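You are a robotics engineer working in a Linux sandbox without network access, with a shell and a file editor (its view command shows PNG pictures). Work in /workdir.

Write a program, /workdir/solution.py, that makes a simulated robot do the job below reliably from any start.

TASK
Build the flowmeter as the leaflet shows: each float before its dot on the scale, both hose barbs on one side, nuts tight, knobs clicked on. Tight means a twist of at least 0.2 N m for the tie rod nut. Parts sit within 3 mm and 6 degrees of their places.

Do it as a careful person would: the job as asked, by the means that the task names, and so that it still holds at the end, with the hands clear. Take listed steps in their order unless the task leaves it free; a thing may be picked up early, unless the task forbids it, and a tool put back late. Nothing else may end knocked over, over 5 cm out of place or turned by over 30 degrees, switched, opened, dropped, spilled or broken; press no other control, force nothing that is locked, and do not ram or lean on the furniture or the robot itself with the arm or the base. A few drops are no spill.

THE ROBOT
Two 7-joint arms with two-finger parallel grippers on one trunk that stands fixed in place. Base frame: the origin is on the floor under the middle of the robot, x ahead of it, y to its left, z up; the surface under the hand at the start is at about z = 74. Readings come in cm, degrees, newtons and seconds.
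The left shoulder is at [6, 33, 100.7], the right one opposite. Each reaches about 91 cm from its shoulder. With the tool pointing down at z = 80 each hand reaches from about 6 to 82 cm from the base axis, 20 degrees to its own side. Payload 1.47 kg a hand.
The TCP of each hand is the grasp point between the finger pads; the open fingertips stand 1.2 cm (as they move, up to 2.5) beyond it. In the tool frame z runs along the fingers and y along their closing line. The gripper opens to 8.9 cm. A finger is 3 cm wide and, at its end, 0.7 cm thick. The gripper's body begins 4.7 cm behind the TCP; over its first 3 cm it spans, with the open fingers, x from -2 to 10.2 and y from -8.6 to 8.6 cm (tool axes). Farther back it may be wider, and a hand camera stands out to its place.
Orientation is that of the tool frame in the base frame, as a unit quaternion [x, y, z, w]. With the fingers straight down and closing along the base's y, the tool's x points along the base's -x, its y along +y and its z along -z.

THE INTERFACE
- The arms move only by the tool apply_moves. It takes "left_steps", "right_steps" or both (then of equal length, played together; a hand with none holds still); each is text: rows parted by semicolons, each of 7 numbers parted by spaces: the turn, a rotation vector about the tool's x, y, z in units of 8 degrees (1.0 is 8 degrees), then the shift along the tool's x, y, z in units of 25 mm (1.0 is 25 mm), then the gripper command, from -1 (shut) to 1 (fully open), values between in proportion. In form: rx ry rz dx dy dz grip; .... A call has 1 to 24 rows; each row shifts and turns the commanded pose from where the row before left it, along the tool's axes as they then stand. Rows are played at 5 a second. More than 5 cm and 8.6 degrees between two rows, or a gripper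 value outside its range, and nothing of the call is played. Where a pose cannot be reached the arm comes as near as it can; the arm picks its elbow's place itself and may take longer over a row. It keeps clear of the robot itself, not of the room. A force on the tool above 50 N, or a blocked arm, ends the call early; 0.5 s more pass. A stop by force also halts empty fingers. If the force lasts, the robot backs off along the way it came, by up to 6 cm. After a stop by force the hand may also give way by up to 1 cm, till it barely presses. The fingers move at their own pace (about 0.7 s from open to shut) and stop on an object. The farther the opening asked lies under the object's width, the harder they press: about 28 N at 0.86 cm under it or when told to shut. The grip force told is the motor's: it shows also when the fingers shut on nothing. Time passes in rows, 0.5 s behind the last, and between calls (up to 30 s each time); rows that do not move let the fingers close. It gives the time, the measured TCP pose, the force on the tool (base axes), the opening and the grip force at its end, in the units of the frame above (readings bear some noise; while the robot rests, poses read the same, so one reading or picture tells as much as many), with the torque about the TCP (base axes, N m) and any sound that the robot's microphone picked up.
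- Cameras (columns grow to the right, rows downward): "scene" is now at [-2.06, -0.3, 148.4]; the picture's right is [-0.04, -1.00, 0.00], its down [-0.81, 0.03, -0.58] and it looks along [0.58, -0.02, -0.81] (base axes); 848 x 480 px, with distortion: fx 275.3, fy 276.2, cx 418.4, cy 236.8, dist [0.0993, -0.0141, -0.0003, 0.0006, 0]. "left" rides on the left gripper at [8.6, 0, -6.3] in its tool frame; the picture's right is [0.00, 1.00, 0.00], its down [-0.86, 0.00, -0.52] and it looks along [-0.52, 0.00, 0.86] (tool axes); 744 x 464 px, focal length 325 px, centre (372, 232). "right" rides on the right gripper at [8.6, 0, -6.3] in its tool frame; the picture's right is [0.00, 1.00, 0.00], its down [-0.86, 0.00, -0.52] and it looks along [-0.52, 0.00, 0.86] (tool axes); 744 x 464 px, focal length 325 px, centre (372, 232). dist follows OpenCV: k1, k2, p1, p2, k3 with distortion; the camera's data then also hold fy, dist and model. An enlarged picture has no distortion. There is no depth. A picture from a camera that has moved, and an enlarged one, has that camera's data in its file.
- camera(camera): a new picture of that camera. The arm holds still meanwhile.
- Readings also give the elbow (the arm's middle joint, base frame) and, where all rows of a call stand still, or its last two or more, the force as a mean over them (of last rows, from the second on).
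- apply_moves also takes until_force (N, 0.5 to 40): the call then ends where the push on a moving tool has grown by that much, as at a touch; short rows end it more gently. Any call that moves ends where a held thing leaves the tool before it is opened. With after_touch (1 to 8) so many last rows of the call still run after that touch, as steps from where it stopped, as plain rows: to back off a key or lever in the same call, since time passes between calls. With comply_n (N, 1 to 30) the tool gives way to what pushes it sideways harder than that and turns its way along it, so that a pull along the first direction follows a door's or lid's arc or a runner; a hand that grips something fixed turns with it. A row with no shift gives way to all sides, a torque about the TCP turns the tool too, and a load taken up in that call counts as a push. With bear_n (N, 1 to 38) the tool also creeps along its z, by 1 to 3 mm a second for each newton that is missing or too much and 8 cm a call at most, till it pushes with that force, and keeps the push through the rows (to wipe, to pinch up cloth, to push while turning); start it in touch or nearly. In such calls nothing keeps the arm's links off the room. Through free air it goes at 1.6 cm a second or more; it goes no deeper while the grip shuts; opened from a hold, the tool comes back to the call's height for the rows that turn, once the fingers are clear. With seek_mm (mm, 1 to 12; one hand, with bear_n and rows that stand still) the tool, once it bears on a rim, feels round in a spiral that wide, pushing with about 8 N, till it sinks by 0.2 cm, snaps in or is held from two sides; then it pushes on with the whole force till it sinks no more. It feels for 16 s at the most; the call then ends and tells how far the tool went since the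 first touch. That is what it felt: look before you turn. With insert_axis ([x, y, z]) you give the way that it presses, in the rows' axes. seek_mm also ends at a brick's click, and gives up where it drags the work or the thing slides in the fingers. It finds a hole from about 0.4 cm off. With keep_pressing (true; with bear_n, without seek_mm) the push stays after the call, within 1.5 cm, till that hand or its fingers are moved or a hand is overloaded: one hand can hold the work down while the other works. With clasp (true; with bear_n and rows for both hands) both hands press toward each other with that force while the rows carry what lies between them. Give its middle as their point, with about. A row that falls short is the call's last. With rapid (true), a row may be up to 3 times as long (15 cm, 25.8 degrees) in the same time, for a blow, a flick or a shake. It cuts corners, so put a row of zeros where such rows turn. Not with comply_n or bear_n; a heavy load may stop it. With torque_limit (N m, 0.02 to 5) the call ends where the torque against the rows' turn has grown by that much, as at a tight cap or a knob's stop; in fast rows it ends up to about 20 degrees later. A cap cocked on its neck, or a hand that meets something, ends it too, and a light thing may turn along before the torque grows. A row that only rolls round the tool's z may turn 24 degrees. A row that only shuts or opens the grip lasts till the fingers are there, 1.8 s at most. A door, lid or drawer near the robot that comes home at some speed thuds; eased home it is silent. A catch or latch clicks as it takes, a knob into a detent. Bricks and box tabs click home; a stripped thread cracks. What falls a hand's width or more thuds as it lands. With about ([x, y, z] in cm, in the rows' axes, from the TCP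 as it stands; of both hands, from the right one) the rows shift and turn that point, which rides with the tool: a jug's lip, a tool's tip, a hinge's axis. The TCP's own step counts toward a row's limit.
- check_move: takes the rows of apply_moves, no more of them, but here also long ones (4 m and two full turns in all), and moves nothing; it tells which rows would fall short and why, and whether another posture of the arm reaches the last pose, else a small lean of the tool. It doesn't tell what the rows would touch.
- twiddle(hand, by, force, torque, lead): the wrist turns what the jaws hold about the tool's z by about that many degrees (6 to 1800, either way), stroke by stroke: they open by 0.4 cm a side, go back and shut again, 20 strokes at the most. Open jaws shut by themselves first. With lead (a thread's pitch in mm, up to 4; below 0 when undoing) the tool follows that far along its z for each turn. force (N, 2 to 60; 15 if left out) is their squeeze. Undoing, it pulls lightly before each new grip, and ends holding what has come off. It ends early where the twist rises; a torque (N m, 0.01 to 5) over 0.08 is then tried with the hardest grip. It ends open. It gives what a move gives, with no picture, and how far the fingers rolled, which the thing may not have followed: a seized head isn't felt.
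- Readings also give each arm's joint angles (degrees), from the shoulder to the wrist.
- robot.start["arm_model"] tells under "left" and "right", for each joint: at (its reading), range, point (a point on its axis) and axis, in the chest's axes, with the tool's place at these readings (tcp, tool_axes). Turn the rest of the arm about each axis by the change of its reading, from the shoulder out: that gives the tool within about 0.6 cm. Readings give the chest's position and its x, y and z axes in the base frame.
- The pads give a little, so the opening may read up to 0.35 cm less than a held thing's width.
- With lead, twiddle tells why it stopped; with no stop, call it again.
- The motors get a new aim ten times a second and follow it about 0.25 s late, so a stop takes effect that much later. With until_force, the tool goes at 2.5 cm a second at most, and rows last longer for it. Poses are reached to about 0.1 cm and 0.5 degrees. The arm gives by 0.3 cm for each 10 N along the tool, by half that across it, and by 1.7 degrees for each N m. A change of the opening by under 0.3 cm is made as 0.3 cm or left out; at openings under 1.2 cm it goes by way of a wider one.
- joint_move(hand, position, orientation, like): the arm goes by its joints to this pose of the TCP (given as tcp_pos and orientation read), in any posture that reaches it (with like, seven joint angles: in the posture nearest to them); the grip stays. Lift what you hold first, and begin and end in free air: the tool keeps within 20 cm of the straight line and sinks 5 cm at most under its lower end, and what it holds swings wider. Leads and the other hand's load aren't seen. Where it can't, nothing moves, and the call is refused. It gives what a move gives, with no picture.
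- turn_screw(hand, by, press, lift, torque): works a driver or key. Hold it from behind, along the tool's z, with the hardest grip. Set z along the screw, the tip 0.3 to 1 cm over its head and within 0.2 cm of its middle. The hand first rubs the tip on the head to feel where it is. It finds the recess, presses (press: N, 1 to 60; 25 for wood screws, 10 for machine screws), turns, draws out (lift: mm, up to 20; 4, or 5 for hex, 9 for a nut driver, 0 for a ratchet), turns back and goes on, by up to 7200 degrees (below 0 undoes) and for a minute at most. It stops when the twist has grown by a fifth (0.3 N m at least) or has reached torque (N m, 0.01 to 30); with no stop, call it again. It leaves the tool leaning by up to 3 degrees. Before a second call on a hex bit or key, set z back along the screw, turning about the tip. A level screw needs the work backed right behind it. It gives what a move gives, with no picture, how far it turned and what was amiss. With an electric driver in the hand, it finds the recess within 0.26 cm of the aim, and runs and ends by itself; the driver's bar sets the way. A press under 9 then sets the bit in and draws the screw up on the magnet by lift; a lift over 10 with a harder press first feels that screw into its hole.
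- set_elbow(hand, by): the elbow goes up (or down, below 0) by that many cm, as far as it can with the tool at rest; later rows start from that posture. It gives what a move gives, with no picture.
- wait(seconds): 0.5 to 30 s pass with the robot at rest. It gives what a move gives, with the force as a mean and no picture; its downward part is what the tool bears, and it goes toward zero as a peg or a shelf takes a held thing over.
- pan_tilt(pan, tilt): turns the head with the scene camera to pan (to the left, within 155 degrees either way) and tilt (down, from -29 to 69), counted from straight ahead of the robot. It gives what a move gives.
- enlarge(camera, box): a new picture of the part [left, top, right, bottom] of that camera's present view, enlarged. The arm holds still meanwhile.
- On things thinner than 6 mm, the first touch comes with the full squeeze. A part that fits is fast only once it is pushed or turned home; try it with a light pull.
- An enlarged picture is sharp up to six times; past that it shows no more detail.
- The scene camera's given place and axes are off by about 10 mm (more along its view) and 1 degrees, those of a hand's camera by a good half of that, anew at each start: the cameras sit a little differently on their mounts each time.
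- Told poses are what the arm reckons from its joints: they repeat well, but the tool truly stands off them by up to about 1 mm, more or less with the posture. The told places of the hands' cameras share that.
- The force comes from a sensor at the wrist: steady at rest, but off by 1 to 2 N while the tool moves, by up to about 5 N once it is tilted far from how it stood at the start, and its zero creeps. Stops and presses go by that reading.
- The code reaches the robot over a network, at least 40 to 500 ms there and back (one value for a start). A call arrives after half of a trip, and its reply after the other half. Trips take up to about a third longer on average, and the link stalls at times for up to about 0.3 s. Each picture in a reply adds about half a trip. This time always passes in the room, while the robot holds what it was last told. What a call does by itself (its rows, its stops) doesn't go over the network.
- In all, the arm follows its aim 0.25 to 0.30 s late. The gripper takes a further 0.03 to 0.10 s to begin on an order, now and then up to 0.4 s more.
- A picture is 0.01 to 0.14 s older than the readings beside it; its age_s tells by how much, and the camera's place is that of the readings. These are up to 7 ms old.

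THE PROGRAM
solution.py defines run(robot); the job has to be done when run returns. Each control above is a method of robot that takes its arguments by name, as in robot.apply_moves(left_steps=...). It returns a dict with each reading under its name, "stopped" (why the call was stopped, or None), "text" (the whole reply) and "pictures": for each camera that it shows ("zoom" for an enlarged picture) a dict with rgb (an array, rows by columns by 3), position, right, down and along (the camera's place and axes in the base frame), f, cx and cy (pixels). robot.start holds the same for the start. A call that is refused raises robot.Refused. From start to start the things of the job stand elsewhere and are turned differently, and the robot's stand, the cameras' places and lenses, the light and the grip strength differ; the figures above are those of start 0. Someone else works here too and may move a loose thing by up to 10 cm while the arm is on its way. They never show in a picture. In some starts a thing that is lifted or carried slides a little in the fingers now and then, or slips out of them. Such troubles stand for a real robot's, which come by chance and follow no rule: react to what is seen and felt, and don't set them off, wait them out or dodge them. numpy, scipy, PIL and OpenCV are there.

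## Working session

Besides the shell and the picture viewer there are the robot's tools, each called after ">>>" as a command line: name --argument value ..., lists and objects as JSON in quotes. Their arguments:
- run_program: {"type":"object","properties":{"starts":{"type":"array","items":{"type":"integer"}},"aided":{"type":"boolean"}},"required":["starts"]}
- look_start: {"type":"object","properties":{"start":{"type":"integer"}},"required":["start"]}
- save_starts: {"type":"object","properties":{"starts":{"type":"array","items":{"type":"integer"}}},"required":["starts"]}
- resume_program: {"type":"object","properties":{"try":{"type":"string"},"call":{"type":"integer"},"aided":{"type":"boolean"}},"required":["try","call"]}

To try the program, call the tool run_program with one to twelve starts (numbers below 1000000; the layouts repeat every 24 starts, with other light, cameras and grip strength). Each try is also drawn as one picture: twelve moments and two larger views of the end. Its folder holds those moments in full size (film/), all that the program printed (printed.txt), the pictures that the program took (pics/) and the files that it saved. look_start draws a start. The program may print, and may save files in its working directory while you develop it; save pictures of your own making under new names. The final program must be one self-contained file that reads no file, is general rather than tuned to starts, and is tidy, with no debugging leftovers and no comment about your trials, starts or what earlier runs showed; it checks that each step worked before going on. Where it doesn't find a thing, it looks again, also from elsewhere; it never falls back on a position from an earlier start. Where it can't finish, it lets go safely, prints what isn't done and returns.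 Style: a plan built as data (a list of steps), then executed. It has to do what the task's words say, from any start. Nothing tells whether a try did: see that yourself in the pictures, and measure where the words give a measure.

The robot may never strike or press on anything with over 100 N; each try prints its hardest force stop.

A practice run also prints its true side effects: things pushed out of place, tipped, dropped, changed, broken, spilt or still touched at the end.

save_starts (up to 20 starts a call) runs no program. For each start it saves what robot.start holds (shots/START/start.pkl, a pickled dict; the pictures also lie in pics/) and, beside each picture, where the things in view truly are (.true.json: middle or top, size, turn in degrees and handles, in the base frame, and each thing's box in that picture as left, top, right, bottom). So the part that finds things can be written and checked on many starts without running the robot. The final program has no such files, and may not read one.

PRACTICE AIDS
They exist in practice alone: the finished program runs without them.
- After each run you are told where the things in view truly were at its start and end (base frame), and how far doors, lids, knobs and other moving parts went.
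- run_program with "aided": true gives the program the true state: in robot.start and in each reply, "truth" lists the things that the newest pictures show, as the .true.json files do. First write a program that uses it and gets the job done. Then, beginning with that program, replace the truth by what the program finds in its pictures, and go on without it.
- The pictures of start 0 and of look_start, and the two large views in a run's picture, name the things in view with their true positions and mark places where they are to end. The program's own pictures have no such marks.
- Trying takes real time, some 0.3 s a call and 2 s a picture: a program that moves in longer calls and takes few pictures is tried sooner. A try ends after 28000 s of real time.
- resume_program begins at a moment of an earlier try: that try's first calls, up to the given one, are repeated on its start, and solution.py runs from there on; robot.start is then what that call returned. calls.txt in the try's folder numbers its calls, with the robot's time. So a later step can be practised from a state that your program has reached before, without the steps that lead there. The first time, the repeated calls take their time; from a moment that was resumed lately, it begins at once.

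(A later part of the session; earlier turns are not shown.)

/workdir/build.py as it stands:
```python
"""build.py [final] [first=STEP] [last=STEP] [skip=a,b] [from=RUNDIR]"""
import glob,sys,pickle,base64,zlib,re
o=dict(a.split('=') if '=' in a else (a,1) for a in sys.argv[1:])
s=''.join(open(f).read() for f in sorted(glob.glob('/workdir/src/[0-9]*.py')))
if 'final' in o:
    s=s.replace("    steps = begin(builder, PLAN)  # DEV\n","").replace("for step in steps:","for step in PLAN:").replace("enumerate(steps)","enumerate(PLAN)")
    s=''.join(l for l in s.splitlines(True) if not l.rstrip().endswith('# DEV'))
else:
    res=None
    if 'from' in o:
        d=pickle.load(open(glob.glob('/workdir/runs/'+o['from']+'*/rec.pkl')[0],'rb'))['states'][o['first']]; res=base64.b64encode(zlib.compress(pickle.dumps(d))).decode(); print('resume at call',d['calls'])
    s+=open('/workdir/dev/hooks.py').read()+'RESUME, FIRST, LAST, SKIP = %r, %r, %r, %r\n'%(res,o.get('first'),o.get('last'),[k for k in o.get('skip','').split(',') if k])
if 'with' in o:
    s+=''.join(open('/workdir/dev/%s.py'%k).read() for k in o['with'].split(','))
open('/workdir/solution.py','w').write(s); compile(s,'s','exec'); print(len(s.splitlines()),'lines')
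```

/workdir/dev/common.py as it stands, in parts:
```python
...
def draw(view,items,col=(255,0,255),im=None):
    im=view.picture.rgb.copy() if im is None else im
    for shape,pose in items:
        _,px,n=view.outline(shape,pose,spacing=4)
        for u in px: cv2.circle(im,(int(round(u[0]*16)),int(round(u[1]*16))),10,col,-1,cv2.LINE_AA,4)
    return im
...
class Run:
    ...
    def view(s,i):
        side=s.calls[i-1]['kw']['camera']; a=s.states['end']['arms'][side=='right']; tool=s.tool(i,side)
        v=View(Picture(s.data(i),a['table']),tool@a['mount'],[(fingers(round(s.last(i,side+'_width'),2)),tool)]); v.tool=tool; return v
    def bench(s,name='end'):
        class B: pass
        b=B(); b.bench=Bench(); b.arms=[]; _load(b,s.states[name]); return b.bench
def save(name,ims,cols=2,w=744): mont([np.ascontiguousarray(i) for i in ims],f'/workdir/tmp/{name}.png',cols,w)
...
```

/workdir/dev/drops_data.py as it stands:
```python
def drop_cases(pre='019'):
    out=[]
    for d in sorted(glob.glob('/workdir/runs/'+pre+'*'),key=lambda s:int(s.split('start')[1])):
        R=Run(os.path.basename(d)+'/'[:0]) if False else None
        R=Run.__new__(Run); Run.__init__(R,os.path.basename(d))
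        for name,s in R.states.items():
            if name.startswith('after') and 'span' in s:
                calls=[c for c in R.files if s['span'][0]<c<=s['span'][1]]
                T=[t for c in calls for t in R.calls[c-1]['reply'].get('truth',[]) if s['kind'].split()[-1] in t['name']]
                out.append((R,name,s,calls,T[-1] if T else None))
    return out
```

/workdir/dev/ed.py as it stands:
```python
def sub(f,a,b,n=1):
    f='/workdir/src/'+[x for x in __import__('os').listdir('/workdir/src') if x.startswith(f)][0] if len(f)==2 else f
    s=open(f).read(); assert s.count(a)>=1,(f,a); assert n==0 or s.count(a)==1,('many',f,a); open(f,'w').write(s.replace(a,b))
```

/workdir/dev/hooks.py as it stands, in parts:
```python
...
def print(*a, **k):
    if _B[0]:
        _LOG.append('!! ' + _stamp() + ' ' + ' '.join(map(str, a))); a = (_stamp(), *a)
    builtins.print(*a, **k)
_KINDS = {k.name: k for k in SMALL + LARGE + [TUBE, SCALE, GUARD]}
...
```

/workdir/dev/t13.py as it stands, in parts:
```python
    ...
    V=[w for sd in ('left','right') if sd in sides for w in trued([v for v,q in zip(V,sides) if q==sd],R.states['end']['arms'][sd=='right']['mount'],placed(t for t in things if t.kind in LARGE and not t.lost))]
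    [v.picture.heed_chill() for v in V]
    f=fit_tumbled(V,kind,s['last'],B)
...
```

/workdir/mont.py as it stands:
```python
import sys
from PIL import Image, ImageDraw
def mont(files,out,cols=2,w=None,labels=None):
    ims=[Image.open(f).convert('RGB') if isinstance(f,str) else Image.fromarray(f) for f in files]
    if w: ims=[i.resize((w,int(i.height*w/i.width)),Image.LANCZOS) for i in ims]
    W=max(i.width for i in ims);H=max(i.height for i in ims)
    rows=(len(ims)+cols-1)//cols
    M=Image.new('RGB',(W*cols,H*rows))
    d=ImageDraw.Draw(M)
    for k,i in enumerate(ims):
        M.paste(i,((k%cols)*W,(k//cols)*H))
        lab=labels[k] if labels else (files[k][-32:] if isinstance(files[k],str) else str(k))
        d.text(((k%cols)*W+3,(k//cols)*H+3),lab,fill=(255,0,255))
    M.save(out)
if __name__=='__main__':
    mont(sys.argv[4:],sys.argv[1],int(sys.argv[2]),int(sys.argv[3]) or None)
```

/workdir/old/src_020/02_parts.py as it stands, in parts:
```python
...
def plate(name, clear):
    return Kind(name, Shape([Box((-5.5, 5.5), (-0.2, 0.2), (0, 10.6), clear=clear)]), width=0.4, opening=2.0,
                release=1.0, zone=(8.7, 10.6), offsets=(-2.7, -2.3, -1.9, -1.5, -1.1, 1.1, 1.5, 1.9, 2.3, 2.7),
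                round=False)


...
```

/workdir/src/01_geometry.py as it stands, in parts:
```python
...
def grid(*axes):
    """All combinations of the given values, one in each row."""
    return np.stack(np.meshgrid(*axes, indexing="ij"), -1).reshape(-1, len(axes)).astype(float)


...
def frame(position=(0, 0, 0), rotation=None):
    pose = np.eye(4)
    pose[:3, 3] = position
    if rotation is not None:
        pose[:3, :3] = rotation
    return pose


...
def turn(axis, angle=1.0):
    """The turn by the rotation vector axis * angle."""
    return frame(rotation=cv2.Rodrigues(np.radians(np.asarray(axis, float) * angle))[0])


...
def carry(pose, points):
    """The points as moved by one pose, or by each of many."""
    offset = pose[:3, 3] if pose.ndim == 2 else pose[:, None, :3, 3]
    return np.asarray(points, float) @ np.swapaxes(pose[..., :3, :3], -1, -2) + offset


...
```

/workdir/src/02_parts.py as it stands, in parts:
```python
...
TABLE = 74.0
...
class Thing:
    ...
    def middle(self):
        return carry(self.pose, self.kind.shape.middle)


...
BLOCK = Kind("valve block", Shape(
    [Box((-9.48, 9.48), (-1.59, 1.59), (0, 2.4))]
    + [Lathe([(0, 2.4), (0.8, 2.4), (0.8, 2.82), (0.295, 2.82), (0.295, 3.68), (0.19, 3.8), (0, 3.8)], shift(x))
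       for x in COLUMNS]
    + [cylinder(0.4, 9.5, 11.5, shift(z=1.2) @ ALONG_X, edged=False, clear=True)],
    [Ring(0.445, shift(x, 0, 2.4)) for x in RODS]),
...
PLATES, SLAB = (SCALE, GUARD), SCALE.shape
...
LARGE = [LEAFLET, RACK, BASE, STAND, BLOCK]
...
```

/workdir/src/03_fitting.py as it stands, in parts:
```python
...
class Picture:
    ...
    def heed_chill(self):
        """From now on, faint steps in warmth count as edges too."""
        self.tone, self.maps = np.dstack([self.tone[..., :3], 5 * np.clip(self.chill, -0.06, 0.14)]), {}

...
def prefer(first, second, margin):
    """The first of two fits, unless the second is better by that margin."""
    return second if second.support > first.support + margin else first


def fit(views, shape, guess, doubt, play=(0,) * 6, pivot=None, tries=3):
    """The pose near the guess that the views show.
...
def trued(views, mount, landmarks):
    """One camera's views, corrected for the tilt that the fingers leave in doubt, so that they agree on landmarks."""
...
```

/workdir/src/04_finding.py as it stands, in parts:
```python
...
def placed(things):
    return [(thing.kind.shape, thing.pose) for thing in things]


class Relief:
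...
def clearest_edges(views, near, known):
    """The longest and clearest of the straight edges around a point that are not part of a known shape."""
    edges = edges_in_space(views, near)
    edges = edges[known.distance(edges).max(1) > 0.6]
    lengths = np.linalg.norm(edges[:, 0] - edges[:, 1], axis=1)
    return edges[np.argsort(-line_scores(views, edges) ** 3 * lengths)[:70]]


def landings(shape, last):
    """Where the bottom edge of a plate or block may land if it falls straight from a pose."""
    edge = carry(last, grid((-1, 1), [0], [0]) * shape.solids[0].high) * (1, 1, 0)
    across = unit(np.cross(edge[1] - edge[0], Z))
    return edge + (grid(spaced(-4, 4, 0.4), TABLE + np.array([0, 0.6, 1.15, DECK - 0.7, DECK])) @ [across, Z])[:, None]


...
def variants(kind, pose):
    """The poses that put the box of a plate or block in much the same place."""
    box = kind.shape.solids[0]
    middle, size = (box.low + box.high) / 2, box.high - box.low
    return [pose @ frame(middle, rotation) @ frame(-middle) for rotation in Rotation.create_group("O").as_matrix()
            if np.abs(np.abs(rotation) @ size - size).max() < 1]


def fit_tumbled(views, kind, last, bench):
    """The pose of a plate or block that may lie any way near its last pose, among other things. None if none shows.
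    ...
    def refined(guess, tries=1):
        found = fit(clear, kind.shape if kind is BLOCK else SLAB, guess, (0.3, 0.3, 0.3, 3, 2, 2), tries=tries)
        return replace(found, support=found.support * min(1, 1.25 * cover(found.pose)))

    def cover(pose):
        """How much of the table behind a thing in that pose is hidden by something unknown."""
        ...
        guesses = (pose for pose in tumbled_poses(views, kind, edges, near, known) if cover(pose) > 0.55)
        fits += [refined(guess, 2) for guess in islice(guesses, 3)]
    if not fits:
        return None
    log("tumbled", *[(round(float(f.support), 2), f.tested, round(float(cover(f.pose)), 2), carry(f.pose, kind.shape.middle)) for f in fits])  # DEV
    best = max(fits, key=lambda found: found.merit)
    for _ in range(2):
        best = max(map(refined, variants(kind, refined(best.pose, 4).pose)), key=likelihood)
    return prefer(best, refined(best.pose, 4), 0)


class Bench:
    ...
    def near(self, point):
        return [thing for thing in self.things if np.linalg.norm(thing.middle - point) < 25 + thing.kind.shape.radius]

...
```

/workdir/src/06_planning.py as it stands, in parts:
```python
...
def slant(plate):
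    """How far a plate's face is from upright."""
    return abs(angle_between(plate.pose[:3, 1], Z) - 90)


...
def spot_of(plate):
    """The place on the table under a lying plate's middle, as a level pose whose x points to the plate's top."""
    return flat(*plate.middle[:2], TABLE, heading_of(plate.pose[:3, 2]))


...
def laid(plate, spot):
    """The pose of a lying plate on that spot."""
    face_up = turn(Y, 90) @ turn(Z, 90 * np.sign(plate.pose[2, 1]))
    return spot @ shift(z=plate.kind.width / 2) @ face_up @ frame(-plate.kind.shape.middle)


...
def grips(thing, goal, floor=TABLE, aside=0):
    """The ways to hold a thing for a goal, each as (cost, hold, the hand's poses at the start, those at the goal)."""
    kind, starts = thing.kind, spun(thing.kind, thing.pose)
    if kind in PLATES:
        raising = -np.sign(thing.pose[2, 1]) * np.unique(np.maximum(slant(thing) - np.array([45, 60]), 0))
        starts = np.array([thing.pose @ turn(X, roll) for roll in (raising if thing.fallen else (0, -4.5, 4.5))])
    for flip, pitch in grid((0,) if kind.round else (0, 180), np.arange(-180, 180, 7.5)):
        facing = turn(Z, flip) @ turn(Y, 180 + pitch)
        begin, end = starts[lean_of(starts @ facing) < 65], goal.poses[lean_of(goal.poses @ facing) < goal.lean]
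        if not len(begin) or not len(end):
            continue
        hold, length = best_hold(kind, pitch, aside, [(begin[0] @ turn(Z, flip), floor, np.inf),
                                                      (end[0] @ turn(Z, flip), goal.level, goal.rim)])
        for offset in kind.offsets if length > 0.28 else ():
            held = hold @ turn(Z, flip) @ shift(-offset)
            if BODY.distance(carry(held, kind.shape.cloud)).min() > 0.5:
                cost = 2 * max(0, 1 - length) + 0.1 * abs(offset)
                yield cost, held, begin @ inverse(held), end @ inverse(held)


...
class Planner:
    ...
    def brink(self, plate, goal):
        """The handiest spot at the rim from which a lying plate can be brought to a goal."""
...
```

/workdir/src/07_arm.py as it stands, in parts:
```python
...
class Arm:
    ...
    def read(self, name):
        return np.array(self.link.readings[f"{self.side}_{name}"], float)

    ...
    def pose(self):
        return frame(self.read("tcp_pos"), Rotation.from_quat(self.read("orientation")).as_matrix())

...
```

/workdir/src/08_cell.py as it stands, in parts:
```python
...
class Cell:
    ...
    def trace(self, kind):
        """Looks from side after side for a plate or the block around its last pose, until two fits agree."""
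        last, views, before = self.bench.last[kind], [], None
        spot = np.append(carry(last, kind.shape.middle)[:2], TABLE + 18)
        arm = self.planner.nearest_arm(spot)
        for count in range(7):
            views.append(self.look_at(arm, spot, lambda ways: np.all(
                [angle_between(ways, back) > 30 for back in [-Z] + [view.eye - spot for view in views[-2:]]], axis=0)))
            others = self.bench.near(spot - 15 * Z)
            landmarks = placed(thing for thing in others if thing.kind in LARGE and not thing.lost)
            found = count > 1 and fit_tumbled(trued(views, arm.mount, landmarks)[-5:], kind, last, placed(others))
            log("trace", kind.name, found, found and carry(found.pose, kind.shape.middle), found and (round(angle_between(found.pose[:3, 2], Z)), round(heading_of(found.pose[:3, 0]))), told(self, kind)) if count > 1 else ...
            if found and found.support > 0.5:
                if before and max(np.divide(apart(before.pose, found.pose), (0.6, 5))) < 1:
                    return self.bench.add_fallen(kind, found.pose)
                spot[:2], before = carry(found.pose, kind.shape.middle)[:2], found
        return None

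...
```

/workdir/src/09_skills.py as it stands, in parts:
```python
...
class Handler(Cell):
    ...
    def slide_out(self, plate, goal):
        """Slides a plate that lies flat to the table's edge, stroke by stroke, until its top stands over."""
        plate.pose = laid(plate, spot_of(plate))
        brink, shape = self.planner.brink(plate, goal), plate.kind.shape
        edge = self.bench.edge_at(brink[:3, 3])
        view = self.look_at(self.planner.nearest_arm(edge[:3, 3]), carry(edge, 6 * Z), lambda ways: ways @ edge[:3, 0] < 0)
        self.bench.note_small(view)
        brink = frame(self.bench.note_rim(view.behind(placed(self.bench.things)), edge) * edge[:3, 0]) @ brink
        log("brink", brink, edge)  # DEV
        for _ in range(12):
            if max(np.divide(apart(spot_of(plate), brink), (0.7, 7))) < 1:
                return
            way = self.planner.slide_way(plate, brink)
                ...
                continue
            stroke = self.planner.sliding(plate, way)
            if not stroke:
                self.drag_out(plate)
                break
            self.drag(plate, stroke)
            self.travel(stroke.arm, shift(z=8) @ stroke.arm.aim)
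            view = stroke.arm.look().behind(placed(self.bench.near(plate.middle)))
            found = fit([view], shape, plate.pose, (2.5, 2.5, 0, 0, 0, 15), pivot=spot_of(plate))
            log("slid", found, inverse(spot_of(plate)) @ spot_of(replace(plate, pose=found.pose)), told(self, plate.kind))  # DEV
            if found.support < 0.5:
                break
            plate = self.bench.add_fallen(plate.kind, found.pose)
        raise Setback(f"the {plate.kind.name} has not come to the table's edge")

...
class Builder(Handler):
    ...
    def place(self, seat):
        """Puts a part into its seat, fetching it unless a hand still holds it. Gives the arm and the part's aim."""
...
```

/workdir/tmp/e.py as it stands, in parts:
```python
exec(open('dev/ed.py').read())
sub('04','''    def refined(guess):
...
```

```bash
cd /workdir && python - <<'EOF'
exec(open('dev/ed.py').read())
sub('08','''            others = self.bench.near(spot - 15 * Z)
            landmarks = placed(thing for thing in others if thing.kind in LARGE and not thing.lost)
            found = count > 1 and fit_tumbled(trued(views, arm.mount, landmarks)[-5:], kind, last, placed(others))
''','''            if kind in PLATES:
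                views[-1].picture.heed_chill()
            landmarks = placed(thing for thing in self.bench.near(spot - 15 * Z) if thing.kind in LARGE and not thing.lost)
            found = count > 1 and fit_tumbled(trued(views, arm.mount, landmarks)[-5:], kind, last, self.bench)
''')
sub('08','if found and found.support > 0.5:\n                if before','if found and found.support > 0.54:\n                if before')
sub('04','''    return prefer(best, refined(best.pose, 4), 0)
''','''    best = prefer(best, refined(best.pose, 4), 0)
    part = Thing(kind, best.pose)
    if kind in PLATES and slant(part) > 70 and part.middle[2] < TABLE + 1.3:
        lying = fit(clear, SLAB, laid(part, spot_of(part)), (0.6, 0.6, 0, 0, 0, 4), pivot=spot_of(part))
        return prefer(covering(lying), best, 0.05)
    return best
''')
sub('04','''        found = fit(clear, kind.shape if kind is BLOCK else SLAB, guess, (0.3, 0.3, 0.3, 3, 2, 2), tries=tries)
        return replace(found, support=found.support * min(1, 1.25 * cover(found.pose)))
''','''        return covering(fit(clear, kind.shape if kind is BLOCK else SLAB, guess, (0.3, 0.3, 0.3, 3, 2, 2), tries=tries))

    def covering(found):
        return replace(found, support=found.support * min(1, 1.25 * cover(found.pose)))
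''')
sub('09','''        brink, shape = self.planner.brink(plate, goal), plate.kind.shape
''','''        brink = self.planner.brink(plate, goal)
''')
sub('09','''            found = fit([view], shape, plate.pose, (2.5''','''            view.picture.heed_chill()
            found = fit([view], SLAB, plate.pose, (2.5''')
sub('dev/t13.py',"[v.picture.heed_chill() for v in V]","[v.picture.heed_chill() for v in V if kind in PLATES]")
EOF
python build.py >/dev/null; cat dev/fake.py | head -60; (time timeout 570 python dev/t13.py 4) 2>&1 | cut -c1-150
```

```text
exec(open('/workdir/dev/common.py').read())
KINDS={k.name:k for k in SMALL+LARGE}
class FakeArm:
    def __init__(s,S,h):
        s.side=h; s.chain=Chain(S['arm_model'][h],frame(S['chest position'],np.array(S['chest axes']).T)); s.posture=np.array([0,10,0,100,0,80,0.]); s.aim=s.chain.forward(s.posture[None])[0][0]; s.parked=True; s.load=None
def layout(n):
    L,rim=pickle.load(open('/workdir/tmp/benches.pkl','rb'))[n]; B=Bench(); B.rim=rim; B.bare=B.inland(GROUND)>0
    for name,p in L:
        k=KINDS[name]; t=Thing(k,p)
        if k.colour and any(o.kind.colour and np.linalg.norm(o.middle-t.middle)<2 for o in B.things): continue
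        B.things+=[t]+[Thing(h,p@q,t) for h,q in k.holds]
    S=shot(n); return B,[FakeArm(S,h) for h in('left','right')]
def plot(B,arms,extra=(),title=''):
    s=4; im=np.full((100*s,150*s,3),255,np.uint8); P=lambda p:np.round(np.stack([(75-p[...,1])*s,(90-p[...,0])*s],-1)).astype(np.int32)
    for u in P(GROUND[B.inland(GROUND)>0]): cv2.circle(im,tuple(map(int,u)),2,(235,225,200),-1)
    for a in arms:
        for r in(62,66): cv2.circle(im,tuple(map(int,P(a.chain.shoulder))),r*s,(200,200,255),1)
        cv2.circle(im,tuple(map(int,P(a.chain.shoulder))),10*s,(100,100,100),1)
    for t in B.things:
        col=tuple(map(int,PAL[t.kind.colour])) if t.kind.colour not in(0,WHITE) else (120,120,120)
        for h in t.kind.shape.hulls: cv2.polylines(im,[cv2.convexHull(P(carry(t.pose,h)))],True,col,1,cv2.LINE_AA)
    for sh,p,col in extra:
        for h in sh.hulls: cv2.polylines(im,[cv2.convexHull(P(carry(p,h)))],True,col,1,cv2.LINE_AA)
    cv2.putText(im,title,(5,40),0,.7,(0,0,0),1); return im
class FakeRobot:
    class Refused(Exception): pass
    def __init__(s,start): s.start=start
def cell_at(R,call,st='end'):
    """a Builder with the readings after that call and the state named (or that of a picture call)"""
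    S=dict(R.r['start']); b=Builder(FakeRobot(S))
    for c in R.calls[:call]: b.link.readings.update(c['reply'])
    full=R.states['end']; _load(b,full)
    if st!='end':
        d=R.states[st] if isinstance(st,str) else R.calls[st-1]['state']; bare=b.bench.bare; _load(b,d); b.bench.bare=bare
        for a,l in zip(b.arms,d['loads']): a.load=l and Thing(_KINDS[l[0]],l[1])
    for a in b.arms: a.aim=a.pose
    return b
0 scale plate 15.9s err 0.1 sup 0.80/465 tilt 0/0 yaw 66/67 swung -18 | 0.34, 444, 0.64 0.27, 498, 0.6 0.25, 431, 0.55 0.8, 465, 0.95 0.78, 465, 0.95 
1 valve block 29.3s err 0.1 sup 0.75/1246 tilt 14/13 yaw -138/-138 swung 31 | 0.3, 1167, 0.78 0.29, 1206, 0.79 0.16, 1185, 0.57 0.89, 467, 0.86 0.58, 
2 scale plate 10.7s err 0.5 sup 0.60/327 tilt 0/5 yaw -1/-1 swung -0 | 0.62, 376, 0.79 0.52, 369, 0.79 0.56, 301, 0.78 0.63, 295, 0.81 0.61, 297, 0.81
3 valve block 29.4s err 0.2 sup 0.69/1089 tilt 16/16 yaw -121/-121 swung -107 | 0.54, 391, 0.73 0.33, 1107, 0.64 0.68, 1112, 0.75 0.35, 1110, 0.7 0.68
4 tube guard 15.2s err 0.6 sup 0.59/382 tilt 0/3 yaw -90/-90 swung 0 | 0.36, 430, 0.6 0.36, 291, 0.67 0.34, 357, 0.65 0.57, 358, 0.8 0.58, 401, 0.85 0
5 scale plate 14.2s err 11.3 sup 0.77/434 tilt 0/0 yaw -90/-89 swung 0 | 0.74, 388, 0.77 0.49, 510, 0.7 0.51, 351, 0.76 0.75, 371, 0.78 0.77, 435, 0.9
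6 valve block 26.6s err 0.5 sup 0.44/618 tilt 8/113 yaw -117/-116 swung -24 | 0.38, 1256, 0.73 0.39, 1257, 0.79 0.33, 1229, 0.8 0.52, 1173, 0.74 0.56,
7 scale plate 11.4s err 0.2 sup 0.68/335 tilt 22/23 yaw -150/-151 swung 0 | 0.36, 395, 0.65 0.35, 354, 0.64 0.41, 305, 0.65 0.53, 312, 0.74 0.37, 463,
8 valve block 23.0s err 0.5 sup 0.53/706 tilt 0/106 yaw -159/-159 swung -9 | 0.43, 514, 0.73 0.39, 715, 0.65 0.37, 716, 0.68 0.45, 1169, 0.7 0.52, 453
9 scale plate 9.6s err 0.2 sup 0.63/389 tilt 9/9 yaw 113/113 swung 0 | 0.4, 332, 0.65 0.37, 412, 0.66 0.43, 441, 0.66 0.41, 437, 0.69 0.3, 430, 0.58 0
10 valve block 26.5s err 0.1 sup 0.60/1227 tilt 5/7 yaw 162/162 swung 24 | 0.2, 997, 0.58 0.19, 694, 0.56 0.22, 997, 0.61 0.8, 435, 0.83 0.75, 407, 0.
11 tube guard 9.4s err 0.1 sup 0.73/356 tilt 0/1 yaw -93/-93 swung -0 | 0.31, 421, 0.6 0.3, 479, 0.61 0.31, 354, 0.54 0.76, 358, 0.89 0.62, 343, 0.87 
12 scale plate 11.1s err 0.2 sup 0.90/422 tilt 72/72 yaw -106/-106 swung 32 | 0.23, 209, 0.68 0.33, 283, 0.66 0.28, 321, 0.69 0.9, 423, 0.96 0.68, 421
13 scale plate 10.8s err 0.1 sup 0.84/400 tilt 90/90 yaw 83/83 swung -16 | 0.24, 411, 0.84 0.29, 441, 0.87 0.28, 438, 0.82 0.85, 400, 0.95 0.4, 460, 0
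14 tube guard 10.2s err 0.4 sup 0.79/333 tilt 97/96 yaw -152/-153 swung 6 | 0.34, 289, 0.59 0.28, 249, 0.61 0.36, 327, 0.57 0.77, 336, 0.96 0.7, 342, 
15 scale plate 9.8s err 0.1 sup 0.81/366 tilt 105/105 yaw -171/-171 swung -13 | 0.31, 353, 0.56 0.36, 403, 0.65 0.39, 414, 0.68 0.8, 366, 0.94 0.69, 3
16 valve block 23.7s err 0.1 sup 0.76/1131 tilt 9/9 yaw -155/-156 swung 3 | 0.5, 105, 0.63 0.41, 221, 0.59 0.31, 603, 0.63 0.81, 1135, 0.8 0.24, 650, 
17 scale plate 10.5s err 0.3 sup 0.71/356 tilt 90/90 yaw -149/-149 swung 17 | 0.07, 401, 0.8 0.06, 393, 0.79 0.1, 454, 0.65 0.72, 356, 0.97 0.56, 361,
18 valve block 27.8s err 0.4 sup 0.49/1170 tilt 8/20 yaw -169/-169 swung 13 | 0.19, 1194, 0.69 0.22, 435, 0.69 0.24, 458, 0.75 0.46, 1144, 0.67 0.44, 
19 tube guard 13.8s err 4.0 sup 0.46/461 tilt 21/19 yaw -127/-126 swung -0 | 0.43, 334, 0.65 0.5, 464, 0.65 0.37, 276, 0.64 0.41, 403, 0.8 0.46, 373, 
20 scale plate 11.5s err 0.1 sup 0.84/404 tilt 75/75 yaw -136/-136 swung -8 | 0.2, 472, 0.64 0.21, 423, 0.65 0.27, 443, 0.58 0.84, 405, 0.97 0.84, 405
21 valve block 25.0s err 0.1 sup 0.84/647 tilt 90/90 yaw -135/-135 swung 0 | 0.83, 650, 0.87 0.84, 651, 0.92 0.24, 1131, 0.89 0.83, 653, 0.92 0.23, 11
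22 tube guard 15.1s err 0.1 sup 0.77/336 tilt 86/88 yaw -75/-75 swung 16 | 0.15, 467, 0.57 0.24, 426, 0.87 0.21, 397, 0.89 0.76, 333, 0.95 0.55, 358, 
23 scale plate 12.7s err 0.2 sup 0.68/427 tilt 90/90 yaw -95/-95 swung -3 | 0.34, 335, 0.79 0.33, 372, 0.79 0.27, 400, 0.81 0.69, 427, 0.95 0.61, 437,
24 valve block 23.7s err 0.1 sup 0.65/1071 tilt 0/0 yaw -70/-70 swung 18 | 0.28, 1022, 0.72 0.23, 281, 0.46 0.23, 1279, 0.59 0.88, 434, 0.82 0.66, 110
25 scale plate 9.5s err 0.1 sup 0.84/337 tilt 8/8 yaw -1/-1 swung -0 | 0.42, 284, 0.59 0.46, 325, 0.69 0.41, 277, 0.58 0.75, 333, 0.75 0.52, 396, 0.72
26 valve block 42.3s err 0.2 sup 0.72/730 tilt 90/89 yaw 152/152 swung 66 | 0.59, 946, 0.8 0.72, 736, 0.85 0.5, 957, 0.84 0.73, 737, 0.85 0.34, 581, 0
27 tube guard 9.7s err 0.0 sup 0.87/363 tilt 90/90 yaw -154/-154 swung -2 | 0.58, 386, 0.89 0.67, 369, 0.92 0.48, 394, 0.87 0.86, 339, 0.93 0.51, 308,
28 tube guard 14.3s err 0.0 sup 0.86/494 tilt 90/90 yaw -154/-154 swung -2 | 0.87, 494, 0.94 0.8, 496, 0.94 0.43, 526, 0.88 0.87, 494, 0.94 0.36, 437,
29 tube guard 15.7s err 0.1 sup 0.88/375 tilt 90/90 yaw -154/-154 swung -2 | 0.89, 375, 0.94 0.86, 375, 0.93 0.33, 433, 0.88 0.87, 374, 0.93 0.51, 396

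real	8m39.900s
user	8m41.666s
sys	0m1.750s
```

```bash
cd /workdir && diff <(sed -n '/^def straight_edges/,/^class Bench/p' old/src_031/04_finding.py) <(sed -n '/^def straight_edges/,/^class Bench/p' src/04_finding.py)
```

```text
3,4c3
<     lines = cv2.createLineSegmentDetector(quant=1.0).detect(cv2.cvtColor(view.picture.rgb, cv2.COLOR_RGB2GRAY))[0]
<     ends = np.zeros((0, 2, 2)) if lines is None else lines.reshape(-1, 2, 2)
---
>     ends = view.picture.lines
43,45c42,59
< def tumbled_poses(views, kind, near, known):
<     """Poses near a point that lay an edge of a plate or block along an edge in the views, the likeliest first."""
<     box, edges, scored = kind.shape.solids[0], edges_in_space(views, near), []
---
> def clearest_edges(views, near, known):
>     """The longest and clearest of the straight edges around a point that are not part of a known shape."""
>     edges = edges_in_space(views, near)
>     edges = edges[known.distance(edges).max(1) > 0.6]
>     lengths = np.linalg.norm(edges[:, 0] - edges[:, 1], axis=1)
>     return edges[np.argsort(-line_scores(views, edges) ** 3 * lengths)[:70]]
> 
> 
> def landings(shape, last):
>     """Where the bottom edge of a plate or block may land if it falls straight from a pose."""
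>     edge = carry(last, grid((-1, 1), [0], [0]) * shape.solids[0].high) * (1, 1, 0)
>     across = unit(np.cross(edge[1] - edge[0], Z))
>     return edge + (grid(spaced(-4, 4, 0.4), TABLE + np.array([0, 0.6, 1.15, DECK - 0.7, DECK])) @ [across, Z])[:, None]
> 
> 
> def tumbled_poses(views, kind, edges, near, known):
>     """Poses that lay an edge of a plate or block along one of the edges, the likeliest first."""
>     box, scored = kind.shape.solids[0], []
49,53c63,65
<     edges = edges[known.distance(edges).max(1) > 0.6]
<     lengths = np.linalg.norm(edges[:, 0] - edges[:, 1], axis=1)
<     for index in np.argsort(-line_scores(views, edges) ** 3 * lengths)[:80]:
<         way, spare = edges[index, 1] - edges[index, 0], abs(box.high[0] - lengths[index] / 2) + 0.3
<         along = flat(*edges[index].mean(0), heading_of(way)) @ turn(Y, angle_between(way, Z) - 90)
---
>     for start, end in edges:
>         spare = abs(box.high[0] - np.linalg.norm(end - start) / 2) + 0.3
>         along = flat(*(start + end) / 2, heading_of(end - start)) @ turn(Y, angle_between(end - start, Z) - 90)
61c73
<     poses, middles = [], [np.zeros(3)]
---
>     middles = [np.zeros(3)]
66d77
<             poses.append(pose)
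68c79
<     return poses
---
>             yield pose
79c90
< def fit_tumbled(views, kind, last, others):
---
> def fit_tumbled(views, kind, last, bench):
85c96,109
<         return fit(clear, kind.shape, guess, (0.3, 0.3, 0.3, 3, 2, 2), tries=tries)
---
>         return covering(fit(clear, kind.shape if kind is BLOCK else SLAB, guess, (0.3, 0.3, 0.3, 3, 2, 2), tries=tries))
> 
>     def covering(found):
>         return replace(found, support=found.support * min(1, 1.25 * cover(found.pose)))
> 
>     def cover(pose):
>         """How much of the table behind a thing in that pose is hidden by something unknown."""
>         points, covered = carry(pose, kind.shape.cloud), [np.full(len(kind.shape.cloud) // 3, 0.65)]
>         for view in clear:
>             behind = view.at_height(view.project(points), TABLE)
>             bare = (view.lookup(view.colours, behind) > 0) & (bench.inland(behind) > 0)
>             covered.append(view.lookup(view.picture.chill, behind[bare]) > 0.02)
>         taken = any(np.linalg.norm(thing.middle - points.mean(0)) < 1.2 for thing in others if thing.kind in PLATES)
>         return np.concatenate(covered).mean() * (not taken)
93,95c117,124
<     near, clear = carry(last, kind.shape.middle), [view.behind(others) for view in views]
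<     guesses = tumbled_poses(views, kind, near, joined(others))[:6]
<     if not guesses:
---
>     near, fits = carry(last, kind.shape.middle), []
>     others = bench.near(np.append(near[:2], TABLE))
>     known = joined(placed(others))
>     clear, wide = ([view.behind(placed(things)) for view in views] for things in (others, bench.loose(LEAFLET)))
>     for edges in (landings(kind.shape, last), clearest_edges(clear, near, known), clearest_edges(wide, near, known)):
>         guesses = (pose for pose in tumbled_poses(views, kind, edges, near, known) if cover(pose) > 0.55)
>         fits += [refined(guess, 2) for guess in islice(guesses, 3)]
>     if not fits:
97,98c126
<     fits = list(map(refined, guesses))
<     log("tumbled", *[(round(float(f.support), 2), f.tested, carry(f.pose, kind.shape.middle)) for f in fits])  # DEV
---
>     log("tumbled", *[(round(float(f.support), 2), f.tested, round(float(cover(f.pose)), 2), carry(f.pose, kind.shape.middle)) for f in fits])  # DEV
102c130,135
<     return prefer(best, refined(best.pose, 4), 0)
---
>     best = prefer(best, refined(best.pose, 4), 0)
>     part = Thing(kind, best.pose)
>     if kind in PLATES and slant(part) > 70 and part.middle[2] < TABLE + 1.3:
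>         lying = fit(clear, SLAB, laid(part, spot_of(part)), (0.6, 0.6, 0, 0, 0, 4), pivot=spot_of(part))
>         return prefer(covering(lying), best, 0.05)
>     return best
```

```bash
cd /workdir && cat > dev/t22.py <<'EOF'
exec(open('/workdir/dev/fake.py').read()); exec(open('/workdir/dev/drops_data.py').read())
C=drop_cases(); ims=[]
for k in map(int,sys.argv[1:]):
    R,name,s,calls,T=C[k]
    B=R.bench(name); kind=_KINDS[s['kind']]
    V=[R.view(c) for c in calls[:4]]
    print(k,name,T['centre'],T['tilt'],T['yaw'],'last',carry(s['last'],kind.shape.middle),[(t.kind.name,t.middle.round(1)) for t in B.things if t.kind in PLATES])
    [v.picture.heed_chill() for v in V if kind in PLATES]
    f=fit_tumbled(V,kind,s['last'],B); print(_LOG[-1]); print(carry(f.pose,kind.shape.middle),f.support)
    ims+=[draw(v,[(kind.shape,f.pose)]) for v in V]
save('t22',ims,4,500)
EOF
grep -n "^def draw" -A8 dev/common.py; grep -n "^def save" -A8 dev/common.py
```

```text
8:def draw(view,items,col=(255,0,255),im=None):
9-    im=view.picture.rgb.copy() if im is None else im
10-    for shape,pose in items:
11-        _,px,n=view.outline(shape,pose,spacing=4)
12-        for u in px: cv2.circle(im,(int(round(u[0]*16)),int(round(u[1]*16))),10,col,-1,cv2.LINE_AA,4)
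13-    return im
14-PAL=np.zeros((256,3),np.uint8)
15-for c,v in ((TAN,(190,160,120)),(GREY,(120,120,130)),(DARK,(30,30,30)),(WHITE,(255,255,255)),(GREEN,(0,200,0)),(BLUE,(0,60,255)),(RED,(255,0,0)),(GOLD,(255,220,0))): PAL[c]=v
16-PAL[0]=(120,0,120)
65:def save(name,ims,cols=2,w=744): mont([np.ascontiguousarray(i) for i in ims],f'/workdir/tmp/{name}.png',cols,w)
66-def state(R,i):
67-    class B: pass
68-    b=B(); b.bench=Bench(); b.arms=[]; s=R.calls[i-1]['state']; _load(b,s); b.loads=[l and Thing(_KINDS[l[0]],l[1]) for l in s['loads']]; return b
69-def over(R,i,j=None,crop=None):
70-    """picture of call i with the state known at picture call j"""
71-    v=R.view(i); b=state(R,j or i); side=R.calls[i-1]['kw']['camera']; im=draw(v,placed(b.bench.things),(0,255,255)); l=b.loads[side=='right']
72-    if l: im=draw(v,[(l.kind.shape,v.tool@l.pose)],(255,0,255),im)
73-    return im
```

```bash
cd /workdir && (timeout 200 python dev/t22.py 5 8 18 6 2>&1 | cut -c1-900)
```

```text
5 after scale plate [56.3, 1.7, 81.5] 0 -90.0 last [56.412  1.707 85.175] []
    tumbled (0.76, 399, 0.78, array([56.463,  1.865, 81.797])) (0.53, 423, 0.74, array([56.58 ,  1.811, 82.594])) (0.49, 390, 0.78, array([56.576,  1.935, 80.282])) (0.76, 435, 0.9, array([47.592, -5.355, 79.09 ])) (0.57, 444, 0.91, array([47.711, -5.178, 79.814])) (0.36, 355, 0.65, array([49.531,  4.263, 79.291])) (0.76, 384, 0.78, array([56.453,  1.913, 81.764])) (0.76, 435, 0.9, array([47.58 , -5.347, 79.088])) (0.62, 411, 0.75, array([56.522,  1.887, 82.09 ]))
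[47.496 -5.251 79.181] 0.6242905034412767
8 after valve block [56.1, 14.7, 75.9] 0 -159.0 last [54.563 11.344 91.237] [('tube guard', array([56. ,  8.8, 81.5]))]
    tumbled (0.39, 445, 0.75, array([54.823, 10.084, 75.252])) (0.4, 688, 0.65, array([55.537,  9.251, 75.537])) (0.38, 944, 0.72, array([55.117,  9.562, 78.552])) (0.46, 448, 0.75, array([58.294, 14.737, 75.127])) (0.44, 1161, 0.7, array([56.208, 14.624, 76.208])) (0.26, 1160, 0.63, array([55.95 , 15.847, 81.567])) (0.57, 407, 0.76, array([56.054, 14.988, 74.82 ])) (0.46, 448, 0.75, array([58.294, 14.737, 75.127])) (0.46, 444, 0.77, array([55.951, 14.761, 75.564]))
[56.143 14.632 76.097] 0.4785763531610139
18 after valve block [44.4, -14.7, 76.1] 8 -169.0 last [ 39.521 -14.928  79.44 ] [('tube guard', array([36.8, -0.3, 81.6]))]
    tumbled (0.24, 1028, 0.72, array([ 39.927, -14.798,  77.122])) (0.18, 1215, 0.62, array([ 39.235, -13.862,  78.328])) (0.21, 423, 0.67, array([ 39.285, -14.048,  75.593])) (0.36, 913, 0.81, array([ 44.925, -14.633,  75.011])) (0.4, 402, 0.82, array([ 46.653, -13.733,  75.23 ])) (0.38, 1195, 0.79, array([ 44.852, -14.458,  76.996])) (0.45, 435, 0.79, array([ 46.827, -14.365,  75.417])) (0.36, 890, 0.79, array([ 45.057, -14.498,  75.135])) (0.38, 1195, 0.79, array([ 44.852, -14.458,  76.996]))
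[ 44.919 -14.514  77.029] 0.39409910608109333
6 after valve block [43.3, 0.1, 76.8] 8 -117.0 last [46.049  0.399 87.623] []
    tumbled (0.35, 1251, 0.74, array([49.974,  0.538, 78.516])) (0.39, 1248, 0.78, array([49.568,  0.492, 77.831])) (0.33, 1198, 0.82, array([48.371,  0.643, 79.555])) (0.7, 435, 0.81, array([43.998, -0.111, 75.229])) (0.63, 1173, 0.76, array([44.398,  1.908, 77.046])) (0.85, 443, 0.88, array([44.523,  1.869, 75.533])) (0.63, 408, 0.85, array([44.759,  1.724, 75.79 ])) (0.7, 435, 0.81, array([44.006, -0.116, 75.187])) (0.55, 1171, 0.76, array([44.342,  1.958, 77.155]))
[43.411  0.159 76.754] 0.698263553467376
```

View /workdir/tmp/t22.png

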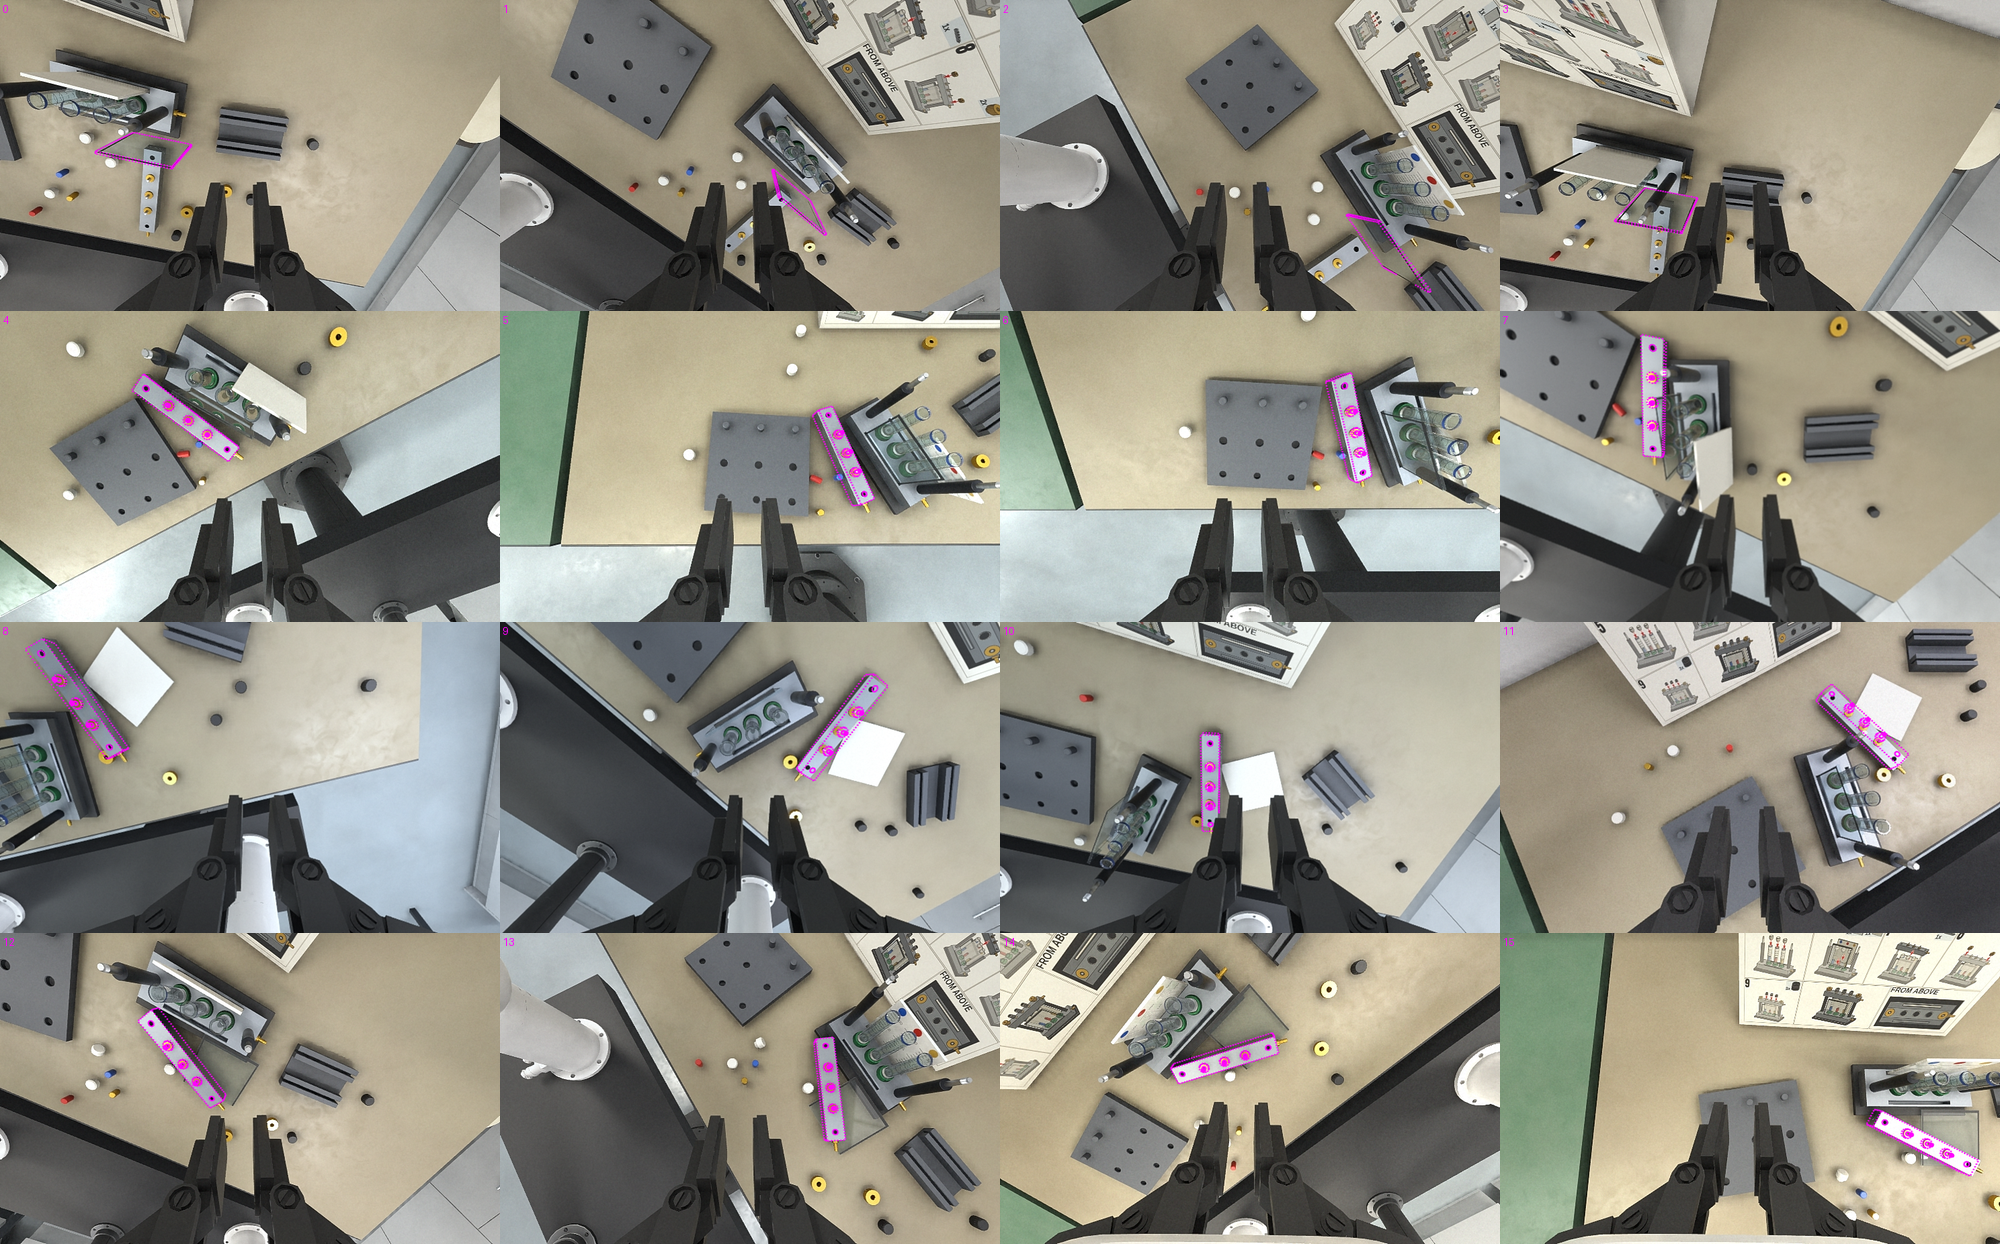

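```bash
cd /workdir && python - <<'EOF'
exec(open('dev/ed.py').read())
sub('04','''        """How much of the table behind a thing in that pose is hidden by something unknown."""
''','''        """How much of the table behind a plate in that pose is hidden by something unknown."""
        if kind is BLOCK:
            return 1
''')
sub('04','islice(guesses, 3)','islice(guesses, 5 if kind is BLOCK else 3)')
sub('04','''    for edges in (landings(kind.shape, last), clearest_edges(clear, near, known), clearest_edges(wide, near, known)):
''','''    sets = [clearest_edges(some, near, known) for some in (clear, wide)] + [landings(last)] * (kind in PLATES)
    for edges in sets:
''')
sub('04','''def landings(shape, last):
    """Where the bottom edge of a plate or block may land if it falls straight from a pose."""
    edge = carry(last, grid((-1, 1), [0], [0]) * shape.solids[0].high) * (1, 1, 0)''','''def landings(last):
    """Where the bottom edge of a plate may land if it falls straight from a pose."""
    edge = carry(last, grid((-1, 1), [0], [0]) * SLAB.high) * (1, 1, 0)''')
EOF
python build.py >/dev/null; export OMP_NUM_THREADS=1; (timeout 400 python dev/t13.py 4 6 8 18 1 3 > tmp/a.txt 2>&1 &  timeout 400 python dev/t13.py 4 10 16 21 24 26 > tmp/b.txt 2>&1; wait); cut -c1-170 tmp/a.txt tmp/b.txt
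```

```text
1 valve block 27.4s err 0.1 sup 0.82/1246 tilt 14/13 yaw -138/-138 swung 31 | 0.89, 467, 1.0 0.58, 407, 1.0 0.88, 466, 1.0 0.41, 1213, 1.0 0.4, 706, 1.0 0.89, 467, 1.0 0.
3 valve block 29.1s err 0.2 sup 0.74/1089 tilt 16/16 yaw -121/-121 swung -107 | 0.59, 391, 1.0 0.41, 1107, 1.0 0.72, 1112, 1.0 0.37, 400, 1.0 0.32, 523, 1.0 0.4, 1110, 1.
6 valve block 32.5s err 0.3 sup 0.61/1207 tilt 8/13 yaw -117/-117 swung -24 | 0.56, 1173, 1.0 0.56, 436, 1.0 0.58, 409, 1.0 0.6, 453, 1.0 0.34, 593, 1.0 0.56, 436, 1.0 0.
8 valve block 27.8s err 0.5 sup 0.53/706 tilt 0/106 yaw -159/-159 swung -9 | 0.51, 1169, 1.0 0.56, 453, 1.0 0.34, 1159, 1.0 0.44, 587, 1.0 0.28, 711, 1.0 0.56, 407, 1.0 0
18 valve block 28.8s err 0.4 sup 0.58/1170 tilt 8/20 yaw -169/-169 swung 13 | 0.55, 1144, 1.0 0.46, 481, 1.0 0.2, 903, 1.0 0.38, 963, 1.0 0.11, 1074, 1.0 0.46, 481, 1.0 0
10 valve block 33.1s err 0.1 sup 0.70/1227 tilt 5/7 yaw 162/162 swung 24 | 0.8, 435, 1.0 0.75, 407, 1.0 0.42, 1244, 1.0 0.71, 1229, 1.0 0.47, 425, 1.0 0.75, 407, 1.0 0.8,
16 valve block 24.6s err 0.1 sup 0.81/1131 tilt 9/9 yaw -155/-156 swung 3 | 0.81, 1135, 1.0 0.28, 650, 1.0 0.19, 1040, 1.0 0.39, 355, 1.0 0.19, 737, 1.0 0.33, 424, 1.0 0.
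21 valve block 27.4s err 0.1 sup 0.84/647 tilt 90/90 yaw -135/-135 swung 0 | 0.83, 653, 1.0 0.32, 1216, 1.0 0.3, 1176, 1.0 0.31, 1054, 1.0 0.35, 382, 1.0 0.83, 653, 1.0 0
24 valve block 25.5s err 0.1 sup 0.76/1072 tilt 0/0 yaw -70/-70 swung 18 | 0.88, 434, 1.0 0.76, 1101, 1.0 0.85, 406, 1.0 0.72, 1102, 1.0 0.43, 1108, 1.0 0.88, 434, 1.0 0.
26 valve block 45.6s err 0.2 sup 0.73/730 tilt 90/89 yaw 152/152 swung 66 | 0.59, 946, 1.0 0.72, 736, 1.0 0.5, 957, 1.0 0.49, 672, 1.0 0.48, 744, 1.0 0.73, 737, 1.0 0.46,
```

```bash
cd /workdir && python - <<'EOF'
exec(open('dev/ed.py').read())
sub('04','''    """The poses that put the box of a plate or block in much the same place."""
    box = kind.shape.solids[0]
    middle, size = (box.low + box.high) / 2, box.high - box.low
    return [pose @ frame(middle, rotation) @ frame(-middle) for rotation in Rotation.create_group("O").as_matrix()
            if np.abs(np.abs(rotation) @ size - size).max() < 1]
''','''    """The poses that put the box of a plate or block in much the same place. The block is tried level, too."""
    box = kind.shape.solids[0]
    middle, size = (box.low + box.high) / 2, box.high - box.low
    roll = (np.degrees(np.arctan2(*pose[2, 1:3])) + 45) % 90 - 45
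    return [pose @ frame(middle) @ turn(X, angle) @ frame(rotation=rotation) @ frame(-middle)
            for angle in ((0, -roll) if kind is BLOCK and abs(roll) > 4 else (0,))
            for rotation in Rotation.create_group("O").as_matrix() if np.abs(np.abs(rotation) @ size - size).max() < 1]
''')
EOF
python build.py >/dev/null; export OMP_NUM_THREADS=1; (timeout 400 python dev/t13.py 4 6 8 1 > tmp/a.txt 2>&1 &  timeout 400 python dev/t13.py 4 18 3 > tmp/b.txt 2>&1; wait); cut -c1-170 tmp/a.txt tmp/b.txt
```

```text
1 valve block 35.7s err 0.1 sup 0.82/1246 tilt 14/13 yaw -138/-138 swung 31 | 0.89, 467, 1.0 0.58, 407, 1.0 0.88, 466, 1.0 0.41, 1213, 1.0 0.4, 706, 1.0 0.89, 467, 1.0 0.
6 valve block 41.0s err 0.2 sup 0.60/1220 tilt 8/2 yaw -117/-117 swung -24 | 0.56, 1173, 1.0 0.56, 436, 1.0 0.58, 409, 1.0 0.6, 453, 1.0 0.34, 593, 1.0 0.56, 436, 1.0 0.5
8 valve block 31.7s err 0.2 sup 0.79/1232 tilt 0/1 yaw -159/-159 swung -9 | 0.51, 1169, 1.0 0.56, 453, 1.0 0.34, 1159, 1.0 0.44, 587, 1.0 0.28, 711, 1.0 0.56, 407, 1.0 0.
3 valve block 38.4s err 0.2 sup 0.74/1092 tilt 16/16 yaw -121/-121 swung -107 | 0.59, 391, 1.0 0.41, 1107, 1.0 0.72, 1112, 1.0 0.37, 400, 1.0 0.32, 523, 1.0 0.4, 1110, 1.
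18 valve block 35.7s err 0.3 sup 0.69/1219 tilt 8/8 yaw -169/-169 swung 13 | 0.55, 1144, 1.0 0.46, 481, 1.0 0.2, 903, 1.0 0.38, 963, 1.0 0.11, 1074, 1.0 0.46, 481, 1.0 0.
```

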